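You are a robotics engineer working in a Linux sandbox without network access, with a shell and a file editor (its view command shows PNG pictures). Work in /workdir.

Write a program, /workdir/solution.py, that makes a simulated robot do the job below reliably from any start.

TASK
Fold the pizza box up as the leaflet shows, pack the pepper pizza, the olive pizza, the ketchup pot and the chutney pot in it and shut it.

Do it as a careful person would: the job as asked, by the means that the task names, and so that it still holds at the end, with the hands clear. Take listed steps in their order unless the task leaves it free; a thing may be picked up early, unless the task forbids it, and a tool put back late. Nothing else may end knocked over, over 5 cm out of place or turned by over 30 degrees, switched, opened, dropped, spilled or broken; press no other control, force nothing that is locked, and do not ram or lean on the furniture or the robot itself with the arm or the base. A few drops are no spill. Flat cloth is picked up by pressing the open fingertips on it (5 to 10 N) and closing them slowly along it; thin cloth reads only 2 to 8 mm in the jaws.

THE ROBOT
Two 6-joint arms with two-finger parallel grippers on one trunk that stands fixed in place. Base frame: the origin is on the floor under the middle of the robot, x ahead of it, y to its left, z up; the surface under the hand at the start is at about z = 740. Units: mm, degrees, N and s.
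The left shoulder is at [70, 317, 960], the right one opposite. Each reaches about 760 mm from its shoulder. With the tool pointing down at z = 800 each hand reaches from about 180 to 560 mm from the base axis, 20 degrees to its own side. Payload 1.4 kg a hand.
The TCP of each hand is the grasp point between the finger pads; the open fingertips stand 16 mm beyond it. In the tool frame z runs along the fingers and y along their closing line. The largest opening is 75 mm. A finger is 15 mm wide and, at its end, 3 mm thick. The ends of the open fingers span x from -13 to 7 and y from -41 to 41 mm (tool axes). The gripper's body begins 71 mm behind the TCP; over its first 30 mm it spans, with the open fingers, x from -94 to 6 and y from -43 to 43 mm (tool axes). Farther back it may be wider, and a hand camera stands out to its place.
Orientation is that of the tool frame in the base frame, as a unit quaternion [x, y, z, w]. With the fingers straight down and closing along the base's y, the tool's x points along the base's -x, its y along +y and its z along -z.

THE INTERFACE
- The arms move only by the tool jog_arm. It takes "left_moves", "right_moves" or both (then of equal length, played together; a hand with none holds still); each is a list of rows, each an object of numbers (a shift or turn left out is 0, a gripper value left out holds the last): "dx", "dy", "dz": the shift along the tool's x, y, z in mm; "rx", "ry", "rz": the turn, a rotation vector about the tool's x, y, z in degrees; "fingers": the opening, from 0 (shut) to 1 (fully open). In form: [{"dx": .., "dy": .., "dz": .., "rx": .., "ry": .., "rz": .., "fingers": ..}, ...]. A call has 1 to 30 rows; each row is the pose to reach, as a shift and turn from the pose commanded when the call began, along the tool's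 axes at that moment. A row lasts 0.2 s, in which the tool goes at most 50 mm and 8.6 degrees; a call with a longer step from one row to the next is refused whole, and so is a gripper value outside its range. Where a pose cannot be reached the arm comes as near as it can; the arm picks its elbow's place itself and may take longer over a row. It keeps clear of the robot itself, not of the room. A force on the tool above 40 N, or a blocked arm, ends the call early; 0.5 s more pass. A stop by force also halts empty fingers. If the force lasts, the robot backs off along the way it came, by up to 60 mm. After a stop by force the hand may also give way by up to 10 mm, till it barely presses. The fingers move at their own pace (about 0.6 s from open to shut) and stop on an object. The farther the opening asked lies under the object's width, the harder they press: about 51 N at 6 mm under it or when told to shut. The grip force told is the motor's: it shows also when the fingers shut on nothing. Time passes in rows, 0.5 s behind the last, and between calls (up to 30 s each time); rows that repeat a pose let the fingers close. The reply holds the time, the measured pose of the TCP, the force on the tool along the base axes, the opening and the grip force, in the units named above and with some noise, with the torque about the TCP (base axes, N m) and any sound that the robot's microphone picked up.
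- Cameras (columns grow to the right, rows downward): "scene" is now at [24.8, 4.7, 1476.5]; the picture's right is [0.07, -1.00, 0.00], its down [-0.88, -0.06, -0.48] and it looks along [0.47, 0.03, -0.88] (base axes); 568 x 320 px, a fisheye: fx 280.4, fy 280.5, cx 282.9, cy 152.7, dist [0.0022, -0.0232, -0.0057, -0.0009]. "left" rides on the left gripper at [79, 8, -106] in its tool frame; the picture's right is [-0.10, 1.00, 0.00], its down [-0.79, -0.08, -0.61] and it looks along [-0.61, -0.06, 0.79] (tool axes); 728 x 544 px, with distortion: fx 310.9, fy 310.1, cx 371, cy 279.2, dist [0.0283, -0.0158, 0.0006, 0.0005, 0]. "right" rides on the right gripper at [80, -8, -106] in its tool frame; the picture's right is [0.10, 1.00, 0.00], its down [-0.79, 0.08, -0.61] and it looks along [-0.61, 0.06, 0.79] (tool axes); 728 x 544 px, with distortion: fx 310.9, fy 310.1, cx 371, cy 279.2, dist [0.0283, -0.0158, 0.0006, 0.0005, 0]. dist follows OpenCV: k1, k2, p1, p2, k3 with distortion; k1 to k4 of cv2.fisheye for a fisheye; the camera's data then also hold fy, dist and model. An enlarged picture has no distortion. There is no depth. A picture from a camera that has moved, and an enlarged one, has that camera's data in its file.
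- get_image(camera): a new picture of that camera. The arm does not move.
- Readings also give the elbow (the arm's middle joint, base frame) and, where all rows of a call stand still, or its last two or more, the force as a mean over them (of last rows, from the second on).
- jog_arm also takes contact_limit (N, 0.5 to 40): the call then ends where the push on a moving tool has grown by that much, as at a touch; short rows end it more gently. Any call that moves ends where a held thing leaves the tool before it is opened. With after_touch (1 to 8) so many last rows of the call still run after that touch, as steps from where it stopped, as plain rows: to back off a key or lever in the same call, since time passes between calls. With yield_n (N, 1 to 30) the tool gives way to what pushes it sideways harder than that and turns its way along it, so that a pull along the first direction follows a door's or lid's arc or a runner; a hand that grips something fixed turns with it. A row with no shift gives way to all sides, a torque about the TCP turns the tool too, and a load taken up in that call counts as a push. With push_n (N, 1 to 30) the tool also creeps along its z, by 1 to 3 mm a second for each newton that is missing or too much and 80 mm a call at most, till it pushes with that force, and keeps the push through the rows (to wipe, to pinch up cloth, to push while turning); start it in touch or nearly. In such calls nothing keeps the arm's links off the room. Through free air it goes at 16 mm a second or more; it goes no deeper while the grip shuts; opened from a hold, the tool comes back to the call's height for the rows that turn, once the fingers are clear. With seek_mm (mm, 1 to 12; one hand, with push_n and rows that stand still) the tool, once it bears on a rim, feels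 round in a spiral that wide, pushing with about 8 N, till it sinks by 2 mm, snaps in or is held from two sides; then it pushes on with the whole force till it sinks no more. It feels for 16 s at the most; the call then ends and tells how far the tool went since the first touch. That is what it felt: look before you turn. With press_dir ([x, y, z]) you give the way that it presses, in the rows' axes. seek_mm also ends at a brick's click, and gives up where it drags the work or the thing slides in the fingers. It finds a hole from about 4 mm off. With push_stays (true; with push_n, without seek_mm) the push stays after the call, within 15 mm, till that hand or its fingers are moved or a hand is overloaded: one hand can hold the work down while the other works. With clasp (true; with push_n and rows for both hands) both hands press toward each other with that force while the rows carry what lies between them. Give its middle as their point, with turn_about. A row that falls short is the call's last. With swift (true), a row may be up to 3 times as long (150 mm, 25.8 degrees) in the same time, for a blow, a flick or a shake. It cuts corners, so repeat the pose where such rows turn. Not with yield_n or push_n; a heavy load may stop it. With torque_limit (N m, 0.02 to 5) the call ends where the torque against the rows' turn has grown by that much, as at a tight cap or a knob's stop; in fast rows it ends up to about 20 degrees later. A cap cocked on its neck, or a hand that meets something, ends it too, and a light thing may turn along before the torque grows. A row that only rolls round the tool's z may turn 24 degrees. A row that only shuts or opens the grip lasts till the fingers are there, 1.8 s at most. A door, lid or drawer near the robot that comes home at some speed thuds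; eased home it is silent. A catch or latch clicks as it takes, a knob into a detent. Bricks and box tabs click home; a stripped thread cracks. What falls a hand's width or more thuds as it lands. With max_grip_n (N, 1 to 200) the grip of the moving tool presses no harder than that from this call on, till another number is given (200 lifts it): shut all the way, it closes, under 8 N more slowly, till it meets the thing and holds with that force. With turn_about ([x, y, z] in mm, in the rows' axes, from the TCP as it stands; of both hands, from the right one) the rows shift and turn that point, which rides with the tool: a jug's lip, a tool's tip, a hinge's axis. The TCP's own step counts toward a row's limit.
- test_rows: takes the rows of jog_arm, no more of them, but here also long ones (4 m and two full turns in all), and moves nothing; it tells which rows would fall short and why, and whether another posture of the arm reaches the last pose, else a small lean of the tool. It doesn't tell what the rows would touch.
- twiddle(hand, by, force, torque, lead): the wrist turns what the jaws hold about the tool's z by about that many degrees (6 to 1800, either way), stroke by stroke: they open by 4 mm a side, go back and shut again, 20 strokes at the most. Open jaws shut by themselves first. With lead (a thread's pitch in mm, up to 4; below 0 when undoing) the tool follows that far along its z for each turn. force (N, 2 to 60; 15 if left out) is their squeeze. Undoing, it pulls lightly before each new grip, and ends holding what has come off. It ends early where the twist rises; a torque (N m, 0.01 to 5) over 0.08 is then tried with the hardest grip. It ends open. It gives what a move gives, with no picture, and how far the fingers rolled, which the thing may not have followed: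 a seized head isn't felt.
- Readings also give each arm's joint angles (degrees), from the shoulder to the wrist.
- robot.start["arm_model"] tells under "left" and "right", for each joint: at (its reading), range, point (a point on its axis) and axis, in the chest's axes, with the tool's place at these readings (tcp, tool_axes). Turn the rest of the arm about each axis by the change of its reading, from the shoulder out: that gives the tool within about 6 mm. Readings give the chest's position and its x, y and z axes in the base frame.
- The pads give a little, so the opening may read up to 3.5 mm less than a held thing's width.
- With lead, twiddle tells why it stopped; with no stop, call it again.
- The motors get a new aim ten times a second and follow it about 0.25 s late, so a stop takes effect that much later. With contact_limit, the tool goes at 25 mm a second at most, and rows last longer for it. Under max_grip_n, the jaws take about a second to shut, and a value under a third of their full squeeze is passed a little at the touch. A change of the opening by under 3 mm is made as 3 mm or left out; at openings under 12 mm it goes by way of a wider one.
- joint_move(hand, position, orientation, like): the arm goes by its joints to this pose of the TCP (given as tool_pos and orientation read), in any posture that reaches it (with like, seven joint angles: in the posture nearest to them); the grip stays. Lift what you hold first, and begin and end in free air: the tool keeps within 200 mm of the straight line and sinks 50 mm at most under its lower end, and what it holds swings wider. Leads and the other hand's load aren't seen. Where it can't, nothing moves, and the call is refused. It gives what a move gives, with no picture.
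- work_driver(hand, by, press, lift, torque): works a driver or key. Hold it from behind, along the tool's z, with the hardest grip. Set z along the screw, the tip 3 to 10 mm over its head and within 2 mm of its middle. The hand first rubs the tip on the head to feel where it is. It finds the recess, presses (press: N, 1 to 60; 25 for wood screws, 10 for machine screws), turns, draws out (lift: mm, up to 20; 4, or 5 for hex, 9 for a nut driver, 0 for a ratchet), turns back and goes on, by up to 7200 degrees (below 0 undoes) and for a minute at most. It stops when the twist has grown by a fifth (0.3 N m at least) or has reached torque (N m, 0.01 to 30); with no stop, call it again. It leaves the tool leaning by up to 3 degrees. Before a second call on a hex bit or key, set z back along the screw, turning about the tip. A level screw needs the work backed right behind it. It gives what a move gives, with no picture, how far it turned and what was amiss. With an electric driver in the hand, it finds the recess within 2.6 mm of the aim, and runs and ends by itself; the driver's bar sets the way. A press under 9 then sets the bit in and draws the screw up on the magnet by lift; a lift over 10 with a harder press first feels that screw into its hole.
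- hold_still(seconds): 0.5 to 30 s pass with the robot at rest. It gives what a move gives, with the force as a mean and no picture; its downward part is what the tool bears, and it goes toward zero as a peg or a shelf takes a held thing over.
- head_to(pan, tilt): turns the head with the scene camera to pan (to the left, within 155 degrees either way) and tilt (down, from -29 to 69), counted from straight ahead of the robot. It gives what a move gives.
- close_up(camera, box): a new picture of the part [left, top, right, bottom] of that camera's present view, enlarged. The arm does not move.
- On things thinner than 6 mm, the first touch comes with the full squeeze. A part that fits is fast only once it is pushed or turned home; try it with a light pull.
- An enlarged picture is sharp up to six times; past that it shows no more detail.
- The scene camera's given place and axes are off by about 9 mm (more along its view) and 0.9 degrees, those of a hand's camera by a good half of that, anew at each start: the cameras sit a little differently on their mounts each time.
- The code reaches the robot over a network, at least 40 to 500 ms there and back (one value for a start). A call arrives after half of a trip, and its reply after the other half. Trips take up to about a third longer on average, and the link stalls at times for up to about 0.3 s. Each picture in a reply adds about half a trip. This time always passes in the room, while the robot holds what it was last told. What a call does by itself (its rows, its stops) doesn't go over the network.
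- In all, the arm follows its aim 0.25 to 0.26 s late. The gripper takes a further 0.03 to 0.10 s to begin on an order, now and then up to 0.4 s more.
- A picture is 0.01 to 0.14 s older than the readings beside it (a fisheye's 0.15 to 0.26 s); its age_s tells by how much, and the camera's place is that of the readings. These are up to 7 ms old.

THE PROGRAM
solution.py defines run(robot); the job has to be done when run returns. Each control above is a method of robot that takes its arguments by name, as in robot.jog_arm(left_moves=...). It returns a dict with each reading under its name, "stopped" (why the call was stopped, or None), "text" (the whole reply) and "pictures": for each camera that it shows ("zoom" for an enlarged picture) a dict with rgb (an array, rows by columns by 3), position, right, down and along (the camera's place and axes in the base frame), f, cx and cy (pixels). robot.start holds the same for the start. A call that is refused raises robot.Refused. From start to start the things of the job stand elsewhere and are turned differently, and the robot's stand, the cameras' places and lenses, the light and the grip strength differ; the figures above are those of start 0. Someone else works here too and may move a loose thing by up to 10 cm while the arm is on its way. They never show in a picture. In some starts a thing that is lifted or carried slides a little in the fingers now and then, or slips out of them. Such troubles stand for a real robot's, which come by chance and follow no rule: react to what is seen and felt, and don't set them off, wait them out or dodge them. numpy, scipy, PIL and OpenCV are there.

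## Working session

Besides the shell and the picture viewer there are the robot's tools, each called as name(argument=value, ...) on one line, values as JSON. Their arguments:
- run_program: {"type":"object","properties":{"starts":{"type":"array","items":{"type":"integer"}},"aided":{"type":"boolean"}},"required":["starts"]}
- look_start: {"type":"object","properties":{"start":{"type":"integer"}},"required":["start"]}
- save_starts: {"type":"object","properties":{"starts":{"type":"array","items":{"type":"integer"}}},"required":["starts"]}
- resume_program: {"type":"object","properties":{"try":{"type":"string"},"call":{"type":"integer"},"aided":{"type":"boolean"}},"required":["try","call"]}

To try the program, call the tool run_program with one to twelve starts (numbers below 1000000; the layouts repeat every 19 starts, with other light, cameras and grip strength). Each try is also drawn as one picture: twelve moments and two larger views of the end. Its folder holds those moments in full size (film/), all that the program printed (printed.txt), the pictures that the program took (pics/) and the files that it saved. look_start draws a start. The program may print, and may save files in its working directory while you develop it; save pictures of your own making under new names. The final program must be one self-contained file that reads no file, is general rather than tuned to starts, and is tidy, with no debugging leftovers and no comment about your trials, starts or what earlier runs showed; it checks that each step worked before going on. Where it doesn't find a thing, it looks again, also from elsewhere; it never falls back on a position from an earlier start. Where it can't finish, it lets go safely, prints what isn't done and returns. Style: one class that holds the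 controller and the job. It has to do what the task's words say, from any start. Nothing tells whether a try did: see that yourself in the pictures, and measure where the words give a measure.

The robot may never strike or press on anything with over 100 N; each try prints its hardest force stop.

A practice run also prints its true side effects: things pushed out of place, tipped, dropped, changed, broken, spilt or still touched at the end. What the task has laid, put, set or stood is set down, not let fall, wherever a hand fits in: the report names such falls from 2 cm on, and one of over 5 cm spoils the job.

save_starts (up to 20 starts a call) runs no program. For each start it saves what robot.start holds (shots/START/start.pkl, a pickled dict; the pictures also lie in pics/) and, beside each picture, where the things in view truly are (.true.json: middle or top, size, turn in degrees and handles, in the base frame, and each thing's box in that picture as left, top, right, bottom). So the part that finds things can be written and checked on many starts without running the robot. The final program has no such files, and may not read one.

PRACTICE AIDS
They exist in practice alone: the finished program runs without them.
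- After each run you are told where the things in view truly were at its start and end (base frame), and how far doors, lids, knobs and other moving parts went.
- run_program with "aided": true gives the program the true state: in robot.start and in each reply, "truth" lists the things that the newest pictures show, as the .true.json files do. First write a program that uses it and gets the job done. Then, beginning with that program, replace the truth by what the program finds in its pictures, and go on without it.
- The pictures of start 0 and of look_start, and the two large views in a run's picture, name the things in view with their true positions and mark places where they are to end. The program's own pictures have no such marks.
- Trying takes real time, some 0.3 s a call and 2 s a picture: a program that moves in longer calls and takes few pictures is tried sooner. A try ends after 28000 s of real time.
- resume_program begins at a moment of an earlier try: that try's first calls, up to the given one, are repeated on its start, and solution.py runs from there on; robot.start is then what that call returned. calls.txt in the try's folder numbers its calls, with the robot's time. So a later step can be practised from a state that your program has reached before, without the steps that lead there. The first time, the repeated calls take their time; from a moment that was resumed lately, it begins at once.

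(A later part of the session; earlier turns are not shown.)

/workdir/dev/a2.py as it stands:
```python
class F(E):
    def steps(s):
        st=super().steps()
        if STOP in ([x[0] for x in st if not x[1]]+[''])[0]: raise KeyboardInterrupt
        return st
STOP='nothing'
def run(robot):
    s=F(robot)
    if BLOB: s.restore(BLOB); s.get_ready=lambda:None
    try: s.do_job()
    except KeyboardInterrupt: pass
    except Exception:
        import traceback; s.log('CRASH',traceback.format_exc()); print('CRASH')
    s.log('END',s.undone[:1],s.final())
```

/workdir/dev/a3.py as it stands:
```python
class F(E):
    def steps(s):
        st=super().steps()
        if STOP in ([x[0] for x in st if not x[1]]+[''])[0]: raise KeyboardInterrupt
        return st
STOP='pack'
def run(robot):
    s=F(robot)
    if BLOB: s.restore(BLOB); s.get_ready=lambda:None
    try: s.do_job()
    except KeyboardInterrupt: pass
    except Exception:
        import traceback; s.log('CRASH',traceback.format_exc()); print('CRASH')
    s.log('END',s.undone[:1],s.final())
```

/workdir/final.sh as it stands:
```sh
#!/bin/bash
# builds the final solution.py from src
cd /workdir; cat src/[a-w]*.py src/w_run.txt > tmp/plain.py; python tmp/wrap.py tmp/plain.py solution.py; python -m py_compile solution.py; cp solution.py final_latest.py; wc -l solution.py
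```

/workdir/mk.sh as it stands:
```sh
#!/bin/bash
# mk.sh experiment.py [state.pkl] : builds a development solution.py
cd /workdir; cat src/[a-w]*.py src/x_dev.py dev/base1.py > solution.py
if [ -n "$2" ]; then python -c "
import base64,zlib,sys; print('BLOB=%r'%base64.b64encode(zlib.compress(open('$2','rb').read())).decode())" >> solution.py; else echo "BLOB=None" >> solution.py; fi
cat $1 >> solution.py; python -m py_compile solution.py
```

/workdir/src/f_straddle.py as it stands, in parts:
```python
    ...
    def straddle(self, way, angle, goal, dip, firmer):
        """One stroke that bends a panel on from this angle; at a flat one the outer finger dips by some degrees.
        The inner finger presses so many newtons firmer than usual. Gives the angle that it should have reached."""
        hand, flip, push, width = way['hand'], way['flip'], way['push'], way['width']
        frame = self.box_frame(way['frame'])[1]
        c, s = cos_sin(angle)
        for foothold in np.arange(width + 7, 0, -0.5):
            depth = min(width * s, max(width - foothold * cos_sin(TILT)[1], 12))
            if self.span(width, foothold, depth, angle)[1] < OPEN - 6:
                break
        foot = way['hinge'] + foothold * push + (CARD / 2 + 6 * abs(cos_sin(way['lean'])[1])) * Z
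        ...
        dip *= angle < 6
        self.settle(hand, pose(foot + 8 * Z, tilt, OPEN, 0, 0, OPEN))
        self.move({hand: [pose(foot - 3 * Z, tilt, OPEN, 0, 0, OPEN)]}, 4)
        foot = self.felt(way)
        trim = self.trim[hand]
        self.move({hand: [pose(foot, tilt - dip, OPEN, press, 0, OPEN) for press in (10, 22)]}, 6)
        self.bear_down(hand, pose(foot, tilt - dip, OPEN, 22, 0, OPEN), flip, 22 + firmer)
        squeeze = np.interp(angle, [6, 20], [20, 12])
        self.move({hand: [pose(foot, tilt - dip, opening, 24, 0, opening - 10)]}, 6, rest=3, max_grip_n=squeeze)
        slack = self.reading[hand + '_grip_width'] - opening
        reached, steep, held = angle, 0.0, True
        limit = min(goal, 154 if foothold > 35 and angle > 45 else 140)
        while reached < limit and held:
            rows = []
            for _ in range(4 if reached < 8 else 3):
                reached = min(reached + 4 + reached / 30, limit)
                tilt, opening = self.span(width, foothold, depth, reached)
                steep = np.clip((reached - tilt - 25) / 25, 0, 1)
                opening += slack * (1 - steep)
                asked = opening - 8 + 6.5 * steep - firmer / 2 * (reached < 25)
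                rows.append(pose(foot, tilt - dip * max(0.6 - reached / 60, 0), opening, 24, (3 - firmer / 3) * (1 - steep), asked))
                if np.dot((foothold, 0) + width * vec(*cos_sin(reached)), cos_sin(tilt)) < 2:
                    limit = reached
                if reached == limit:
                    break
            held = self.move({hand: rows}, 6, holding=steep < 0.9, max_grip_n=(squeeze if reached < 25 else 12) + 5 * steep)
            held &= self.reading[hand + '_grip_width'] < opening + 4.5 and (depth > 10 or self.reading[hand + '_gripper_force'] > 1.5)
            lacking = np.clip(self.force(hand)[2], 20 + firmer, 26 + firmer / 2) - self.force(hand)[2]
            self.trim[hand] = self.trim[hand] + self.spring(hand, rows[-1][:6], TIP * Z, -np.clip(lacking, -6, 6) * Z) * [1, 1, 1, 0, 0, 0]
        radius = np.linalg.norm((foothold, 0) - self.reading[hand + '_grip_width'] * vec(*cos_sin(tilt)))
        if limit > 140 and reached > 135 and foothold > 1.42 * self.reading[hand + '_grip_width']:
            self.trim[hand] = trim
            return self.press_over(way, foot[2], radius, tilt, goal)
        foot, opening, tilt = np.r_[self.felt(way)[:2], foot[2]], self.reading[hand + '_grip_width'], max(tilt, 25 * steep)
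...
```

```bash
cd /workdir; tmp/g 094_start49 700 1200 "straddle:(2[5-9]|4.)|plan|TROUBLE|END|LOOKED" 120 | sed -E 's/ box\[.*//' | head -50
```

```text
704 plan fold the right wing r{'lean': 13, 'flip': -1} box [492.5 -23.6 137.3]
713 straddle:25 r [73.3 217.7 2.2] F [-2.3 1.8 24.6] w 74.6 g 0.1
714 straddle:28 r [77 218.4 1.7] F [2.1 -2.6 24.6] w 66.0 g 14.0
715 straddle:45 r [77.9 218.6 2.4] F [1.3 5.5 18.2] w 57.6 g 0.1
725 straddle:25 r [73.3 219.9 2.4] F [-6.8 -2.4 21.4] w 74.4 g 0.1
727 straddle:28 r [76.8 220.4 1.3] F [-0.4 -2.5 27.2] w 67.2 g 13.8
728 straddle:45 r [77.7 220.4 2.1] F [0.5 3.4 21.5] w 58.8 g 0.1
735 straddle:25 r [73.1 217.2 2.2] F [-5.6 0.9 29.1] w 73.9 g 0.1
736 straddle:28 r [78 218.3 1.6] F [-0.6 -2.6 27.9] w 65.3 g 13.5
737 straddle:45 r [78.6 218.5 1.9] F [2.4 2 22.2] w 55.7 g 0.1
747 straddle:25 r [73 218.1 2.4] F [-5.3 -1.6 20.6] w 74.2 g 0.1
749 straddle:28 r [76 219 1.5] F [-0.6 0.7 31 ] w 68.4 g 15.0
750 straddle:45 r [76 218.7 1.8] F [-0.4 2.2 26.1] w 57.1 g 0.0
757 straddle:25 r [72.8 217.9 1.7] F [-3.5 -3.6 26 ] w 74.9 g 0.0
758 straddle:28 r [75.3 218.2 1.5] F [0.4 -3.2 25.8] w 67.4 g 13.2
759 straddle:45 r [75.5 218.1 2.4] F [0.8 1.7 22.3] w 54.7 g 0.1
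765 straddle:25 r [71.7 216.4 2.6] F [-4.6 3.6 23 ] w 74.6 g 0.1
766 straddle:28 r [76.6 217.1 2.4] F [1 -2.9 21.3] w 65.8 g 11.9
767 straddle:45 r [78.2 217.4 2.7] F [3 4.7 16.8] w 55.7 g 0.1
773 straddle:25 r [73.2 218 2.2] F [-4.3 -3.8 26.4] w 74.6 g 0.1
774 straddle:28 r [76.2 218.3 1.7] F [0.5 0.3 27.3] w 67.4 g 14.3
775 straddle:45 r [76.3 218.6 2.3] F [0.8 -3.7 23.4] w 54.2 g 0.0
781 straddle:25 r [72.8 218.1 2.3] F [-4.4 -1.3 25.8] w 74.4 g 0.0
782 straddle:28 r [75.8 218.8 1.8] F [2.2 -3.9 27.6] w 67.4 g 13.8
783 straddle:45 r [75.8 218.1 2 ] F [1.2 2 22.6] w 57.1 g 0.0
793 straddle:25 r [73.1 218.7 2.3] F [-5 2.1 23.5] w 74.6 g 0.2
795 straddle:28 r [75.2 219.1 1.3] F [-1 -3.2 29.4] w 68.9 g 15.2
796 straddle:45 r [73.7 218.7 1.7] F [2.5 2.6 27.2] w 67.7 g 14.7 RW=12
797 straddle:45 r [74 218.9 2.1] F [0.9 0.8 26 ] w 57.1 g 0.0 RW=0
804 straddle:25 r [71.2 217.8 2.3] F [-4 2.3 26.4] w 74.2 g 0.0
805 straddle:28 r [74 218.5 1.8] F [0.2 0.9 28.2] w 68.4 g 12.8
806 straddle:45 r [73.2 218.5 2.1] F [4.4 -0.5 24.3] w 66.7 g 14.2 RW=11
807 straddle:45 r [72.9 218.8 2 ] F [1.5 -0.5 25.6] w 55.7 g 0.0 RW=0
815 LOOKED fold the right wing RS=89 RBE=86 RFE=90 FW=90 WT=81 LS=89 IW=98 LBE=86 LFE=90 LW=97 F=57
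845 plan fold the right wing r{'lean': -13, 'flip': -1} box [365 98.7 184.4]
855 straddle:25 r [79.8 287.9 1.4] F [-6.7 -1.2 22.8] w 74.4 g 0.0
856 straddle:28 r [90.4 289.4 -1.1] F [0.4 -0.3 22.4] w 61.2 g 13.1
857 straddle:45 r [85.9 287.8 1.9] F [2.7 -3.2 20.6] w 52.3 g 0.2
867 straddle:25 r [81.7 288.5 1.2] F [-8.7 -1.6 22.2] w 73.9 g 0.1
871 straddle:28 r [92.6 290.8 -2.6] F [-3.1 -2.1 24 ] w 60.0 g 8.5
872 straddle:45 r [88.6 289 0.3] F [1 -2.5 25.1] w 58.8 g 15.9 RW=16
873 straddle:45 r [85.1 287.9 1.8] F [0.1 -1.5 24.4] w 48.0 g 0.2 RW=1
882 straddle:25 r [82.8 289.6 -1.6] F [-4.6 -0.6 24.4] w 73.9 g 0.1
884 straddle:28 r [90.3 290.1 -2.5] F [-1.3 0.5 30.8] w 62.2 g 9.1
885 straddle:45 r [84.2 288.6 -0.4] F [2.5 -3.2 26.2] w 61.0 g 8.8 RW=18
886 straddle:45 r [82.1 288.3 0.4] F [2.8 -2.9 29.8] w 59.3 g 10.8 RW=32
887 straddle:45 r [80.4 288.4 1.7] F [1.2 -1.5 24.8] w 50.6 g 0.1 RW=14
898 straddle:25 r [78.5 289 -0.2] F [-6.8 -0.6 22.9] w 73.9 g 0.0
899 straddle:28 r [84.2 290.3 -1 ] F [-0.8 -2.1 22.6] w 61.9 g 10.9
900 straddle:45 r [80.3 289 0.5] F [3.3 -2.6 25 ] w 60.2 g 11.2 RW=27
```

```bash
cd /workdir && tmp/g 094_start49 900 1200 "plan|TROUBLE|END|LOOKED" 150 | sed -E 's/ box\[.*//'; python - <<'E'
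def sub(a,b):
    global s
    assert s.count(a)==1,a; s=s.replace(a,b)
p='src/f_straddle.py'; s=open(p).read()
sub("The inner finger presses so many newtons firmer than usual.","It presses and squeezes so many newtons firmer than usual.")
sub("rest=3, max_grip_n=squeeze)","rest=3, max_grip_n=squeeze + firmer)")
sub("opening, 24, 0, opening - 10)]}","opening, 24, 0, opening - 10 - firmer / 2)]}")
sub("max_grip_n=(squeeze if reached < 25 else 12) + 5 * steep)","max_grip_n=(squeeze if reached < 25 else 12) + firmer + 5 * steep)")
sub("firmer / 2 * (reached < 25)","firmer / 2 * (reached < 40)")
open(p,'w').write(s)
E
./mk.sh dev/a3.py runs/091_start49/state_684_fold_the_left_wing.pkl
```

```text
984 LOOKED fold the right wing RS=89 RBE=86 RFE=90 FW=90 WT=81 LS=89 IW=98 LBE=86 LFE=90 LW=97 RW=98 F=57
984 END ['fold the right wing'] RS=89 RBE=86 RFE=90 FW=90 WT=81 LS=89 IW=98 LBE=86 LFE=90 LW=97 RW=98 F=57
```

resume_program(try="091_start49", call=684, aided=true)

```text
start 49: the program ran to its end; ended at 1561 s after 231 calls; force stops 0; side effects: none; picture: runs/095_start49/film.png
truly, at the start (base frame, mm): pizza box middle [323.0, -77.0, 741.0], turned 136.0 degrees; pepper pizza middle [721.0, 257.0, 755.0], turned -62.0 degrees; pizza box inside top [321.0, -78.0, 743.0], turned 136.0 degrees; olive pizza middle [647.0, 214.0, 755.0], turned -58.0 degrees; ketchup pot middle [534.0, 192.0, 760.0], turned -60.0 degrees; chutney pot middle [573.0, 126.0, 760.0], turned -60.0 degrees; pizza box right side middle [232.0, 11.0, 741.0], turned to 0.0 degrees (shut 90.0, open 0.0); pizza box right back ear middle [147.0, -76.0, 741.0], turned to 0.0 degrees (shut 90.0, open 0.0); pizza box back wall middle [238.0, -165.0, 741.0], turned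 to -0.0 degrees (shut 90.0, open 0.0); pizza box right front ear middle [317.0, 99.0, 741.0], turned to -0.0 degrees (shut 90.0, open 0.0); pizza box front wall middle [407.0, 10.0, 741.0], turned to -0.0 degrees (shut 90.0, open 0.0); pizza box wall top middle [427.0, 31.0, 741.0], turned to -0.0 degrees (shut 90.0, open 0.0); pizza box left side middle [414.0, -165.0, 741.0], turned to 0.0 degrees (shut 90.0, open 0.0); pizza box inner wall middle [447.0, 51.0, 741.0], turned to 0.0 degrees (shut 90.0, open 0.0); pizza box left back ear middle [329.0, -252.0, 741.0], turned to 0.0 degrees (shut 90.0, open 0.0); pizza box left front ear middle [499.0, -77.0, 741.0], turned to -0.0 degrees (shut 90.0, open 0.0)
truly, at the end (base frame, mm): pizza box middle [476.0, -14.0, 742.0], turned 135.0 degrees; pepper pizza middle [721.0, 258.0, 755.0], turned -61.0 degrees; pizza box inside top [475.0, -15.0, 743.0], turned 135.0 degrees; olive pizza middle [647.0, 214.0, 755.0], turned -57.0 degrees; ketchup pot middle [535.0, 192.0, 760.0], turned -59.0 degrees; chutney pot middle [573.0, 127.0, 760.0], turned -59.0 degrees; pizza box lid flap middle [237.0, -256.0, 759.0], turned to 57.4 degrees (shut 90.0, open 0.0)
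truly, parts that move: pizza box right side turns from 90 (shut) to 0 (open) degrees: 0 at the start, 0 to 89.4 on the way, 89.4 at the end; pizza box right back ear turns from 90 (shut) to 0 (open) degrees: 0 at the start, 0 to 85.7 on the way, 85.6 at the end; pizza box back wall turns from 90 (shut) to 0 (open) degrees: -0 at the start, -0.2 to 0.1 on the way, -0 at the end; pizza box right front ear turns from 90 (shut) to 0 (open) degrees: -0 at the start, -0 to 89.6 on the way, 89.6 at the end; pizza box front wall turns from 90 (shut) to 0 (open) degrees: -0 at the start, -0 to 89.5 on the way, 89.5 at the end; pizza box wall top turns from 90 (shut) to 0 (open) degrees: -0 at the start, -0 to 80.8 on the way, 80.8 at the end; pizza box left side turns from 90 (shut) to 0 (open) degrees: 0 at the start, 0 to 89.1 on the way, 89.1 at the end; pizza box inner wall turns from 90 (shut) to 0 (open) degrees: 0 at the start, 0 to 98.3 on the way, 98.3 at the end
```

```bash
cd /workdir; tmp/g 095_start49 700 1200 "straddle:(2[6-9]|4.)|plan|TROUBLE|END|LOOKED" 120 | sed -E 's/ box\[.*//' | head -36; tmp/g 095_start49 700 1200 "END" 150;  sed "s/^STOP='nothing'/STOP='raise'/" dev/a2.py > dev/a3.py && ./mk.sh dev/a3.py runs/091_start74/state_891_pack_the_pepper_pizza.pkl
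```

```text
703 plan fold the right wing r{'lean': 13, 'flip': -1} box [492.6 -23.3 137.1]
712 straddle:28 r [79.6 217 1.8] F [0.8 -3.6 24.8] w 64.3 g 13.6
713 straddle:45 r [81.7 217.3 2.6] F [3.7 3.4 17.3] w 56.9 g 0.1
725 straddle:28 r [80.9 217.9 1.8] F [0.7 -1.3 26.5] w 61.2 g 13.5
726 straddle:45 r [86.5 218.1 2.2] F [1.6 5.9 21.7] w 49.4 g 0.1
734 straddle:28 r [84 218 1.7] F [3.3 -1.7 25.6] w 58.3 g 14.9
735 straddle:45 r [90.5 218.5 2.4] F [5.5 2.9 20 ] w 46.1 g 0.1
748 straddle:28 r [84.3 218.5 1.4] F [0.3 -1.8 27.2] w 58.3 g 15.2 RW=2
749 straddle:45 r [91.2 218.9 2.2] F [1.5 1.4 24.3] w 45.6 g 0.1 RW=0
762 straddle:28 r [83.8 221.3 1.7] F [1.4 -0.8 29.2] w 58.3 g 15.4 RW=2
763 straddle:45 r [90.2 221.7 2.3] F [2.8 3.3 23.8] w 45.8 g 0.1 RW=0
771 straddle:28 r [75.8 217.4 2.3] F [2 4 21.2] w 65.8 g 13.2
772 straddle:45 r [75.9 217.2 2.8] F [2.1 -3.5 17 ] w 55.9 g 0.0
784 straddle:28 r [76.7 221.9 1.4] F [0.6 -2.4 28.2] w 66.0 g 15.2
785 straddle:45 r [76.7 221.6 2.1] F [0.3 -3.1 25.5] w 55.2 g 0.1
793 straddle:28 r [84 219 1.8] F [3.5 -2.6 28.2] w 58.3 g 14.8
794 straddle:45 r [90.6 219.5 2.3] F [6.6 2.5 23.5] w 48.0 g 12.5 RW=16
795 straddle:45 r [91.5 219.6 2.8] F [7.7 0.3 17.2] w 42.5 g 0.0 RW=1
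807 straddle:28 r [80.1 221.1 1.9] F [-0.3 -1.6 24.2] w 62.9 g 13.5
808 straddle:45 r [87.4 221.4 2.5] F [2.4 -1.3 23.2] w 52.3 g 11.5 RW=13
809 straddle:45 r [88.1 221.6 2.4] F [5.5 3.6 19.4] w 47.0 g 0.1 RW=1
818 straddle:28 r [80.2 218.6 1.4] F [2 0.5 29.5] w 62.6 g 16.0
819 straddle:45 r [86.7 219.5 2.1] F [5.1 -1.1 26.8] w 53.3 g 13.3 RW=14
820 straddle:45 r [87.8 219.6 2.3] F [6 2.8 22.7] w 49.9 g 10.9 RW=26
821 straddle:45 r [86.6 220.2 2.5] F [7.1 1 22.3] w 49.7 g 0.0 RW=6
829 LOOKED fold the right wing RS=89 RBE=86 RFE=90 FW=90 WT=81 LS=89 IW=98 LBE=86 LFE=90 LW=97 RW=6 F=57
829 plan fold the right wing r{'lean': 13, 'flip': -1} box [486.9 -13 136.1]
837 straddle:28 r [77.5 216.8 2.3] F [1.1 -2.9 23.5] w 64.8 g 10.8
838 straddle:45 r [81 217.5 2.9] F [4.2 -1.8 20.5] w 58.3 g 11.7 RW=21
839 straddle:45 r [81.8 217.4 3.1] F [6.6 6 14.6] w 55.2 g 6.8 RW=33
840 straddle:45 r [81.1 217.7 3 ] F [6.5 3.9 13.6] w 52.3 g 1.0 RW=43
851 straddle:28 r [74.1 220.9 2.3] F [-0.1 -2.7 21.9] w 67.0 g 9.7
852 straddle:45 r [73.8 220.8 2.6] F [1.5 -4 17.5] w 63.4 g 7.9 RW=32
853 straddle:45 r [75.7 221.6 2.5] F [3.1 3.8 20.9] w 57.6 g 1.5 RW=46
854 straddle:45 r [75.7 221.7 2.8] F [4.7 3.6 18.4] w 54.5 g 0.1 RW=56
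863 straddle:28 r [68.7 218.2 2 ] F [-0.2 -3.5 24.4] w 69.1 g 7.5
915 END ['fold the right wing'] RS=89 RBE=86 RFE=90 FW=90 WT=81 LS=89 IW=98 LBE=86 LFE=90 LW=97 RW=98 F=57 box[476 -14 135]
```

resume_program(try="091_start74", call=891, aided=true)

```text
start 74: the program ran to its end; ended at 1954 s after 74 calls; force stops 0; side effects: none; picture: runs/096_start74/film.png
truly, at the start (base frame, mm): pizza box middle [436.0, -300.0, 741.0], turned 150.0 degrees; pepper pizza middle [511.0, 205.0, 755.0], turned 0.0 degrees; pizza box inside top [435.0, -301.0, 743.0], turned 150.0 degrees; olive pizza middle [514.0, 119.0, 755.0], turned 4.0 degrees; ketchup pot middle [479.0, 10.0, 760.0], turned 2.0 degrees; chutney pot middle [555.0, 13.0, 760.0], turned 2.0 degrees; pizza box right side middle [326.0, -236.0, 741.0], turned to 0.0 degrees (shut 90.0, open 0.0); pizza box right front ear middle [388.0, -130.0, 741.0], turned to -0.0 degrees (shut 90.0, open 0.0); pizza box right back ear middle [266.0, -341.0, 741.0], turned to 0.0 degrees (shut 90.0, open 0.0); pizza box front wall middle [497.0, -194.0, 741.0], turned to -0.0 degrees (shut 90.0, open 0.0); pizza box wall top middle [511.0, -170.0, 741.0], turned to -0.0 degrees (shut 90.0, open 0.0); pizza box back wall middle [375.0, -405.0, 741.0], turned to -0.0 degrees (shut 90.0, open 0.0); blue t-shirt middle [513.0, 449.0, 772.0], its own corners (two of the hem, then the upper outer ends) [[434.0, 445.0, 741.0], [506.0, 453.0, 741.0], [562.0, 351.0, 741.0], [458.0, 526.0, 741.0]], the middle of its top edge [597.0, 427.0, 745.0], 20% lying open; pizza box inner wall middle [525.0, -146.0, 741.0], turned to 0.0 degrees (shut 90.0, open 0.0); pizza box left side middle [546.0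, -363.0, 741.0], turned to 0.0 degrees (shut 90.0, open 0.0); pizza box right lid wing middle [214.0, -450.0, 741.0], turned to 0.0 degrees (shut 90.0, open 0.0)
truly, at the end (base frame, mm): pizza box middle [339.0, -67.0, 741.0], turned -167.0 degrees; pepper pizza middle [376.0, -100.0, 754.0], turned 14.0 degrees; pizza box inside top [339.0, -69.0, 743.0], turned -167.0 degrees; olive pizza middle [357.0, -32.0, 754.0], turned 14.0 degrees; ketchup pot middle [288.0, -119.0, 759.0], turned -45.0 degrees; chutney pot middle [277.0, -54.0, 759.0], turned -74.0 degrees; pizza box right lid wing middle [302.0, -324.0, 761.0], turned to 96.7 degrees (shut 90.0, open 0.0); pizza box lid flap middle [417.0, -398.0, 760.0], turned to 61.0 degrees (shut 90.0, open 0.0); pizza box lid middle [393.0, -299.0, 742.0], turned to -0.0 degrees (shut 90.0, open 0.0)
truly, parts that move: pizza box right side turns from 90 (shut) to 0 (open) degrees: 0 at the start, 0 to 160 on the way, 88.8 at the end; pizza box right front ear turns from 90 (shut) to 0 (open) degrees: -0 at the start, -75.8 to 143.1 on the way, 89.6 at the end; pizza box right back ear turns from 90 (shut) to 0 (open) degrees: 0 at the start, -75.8 to 144.4 on the way, 85 at the end; pizza box front wall turns from 90 (shut) to 0 (open) degrees: -0 at the start, -0 to 90.5 on the way, 89.5 at the end; pizza box wall top turns from 90 (shut) to 0 (open) degrees: -0 at the start, -0 to 98.5 on the way, 82.4 at the end; pizza box back wall turns from 90 (shut) to 0 (open) degrees: -0 at the start, -1.3 to 0.5 on the way, 0 at the end; pizza box inner wall turns from 90 (shut) to 0 (open) degrees: 0 at the start, 0 to 109.2 on the way, 96.7 at the end; pizza box left side turns from 90 (shut) to 0 (open) degrees: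 0 at the start, 0 to 159 on the way, 90.3 at the end
pack the olive pizza: no hand can get at it
pack the olive pizza: no hand can get at it
```

```bash
cd /workdir && rm -rf src_ctx18b && cp -r src src_ctx18b && ./final.sh && grep -nE "open\(|pickle|truth|import " solution.py | head -20; awk 'length>120' solution.py | wc -l; tail -8 solution.py; pgrep -fa python | head -3
```

```text
2523 solution.py
6:import collections
7:import itertools
8:import re
10:import cv2
11:import numpy as np
12:from scipy.ndimage import grey_erosion, map_coordinates
13:from scipy.optimize import least_squares
14:from scipy.spatial.transform import Rotation
2156:            self.expect_open()
2163:    def expect_open(self):
2422:            self.expect_open()
0
        except (Trouble, self.robot.Refused) as trouble:
            print(trouble)
            self.let_go()
        print('Not done: ' + '; '.join(self.undone) if self.undone else 'The box is folded, packed and shut.')


def run(robot):
    PizzaBoxJob(robot).do_job()
```

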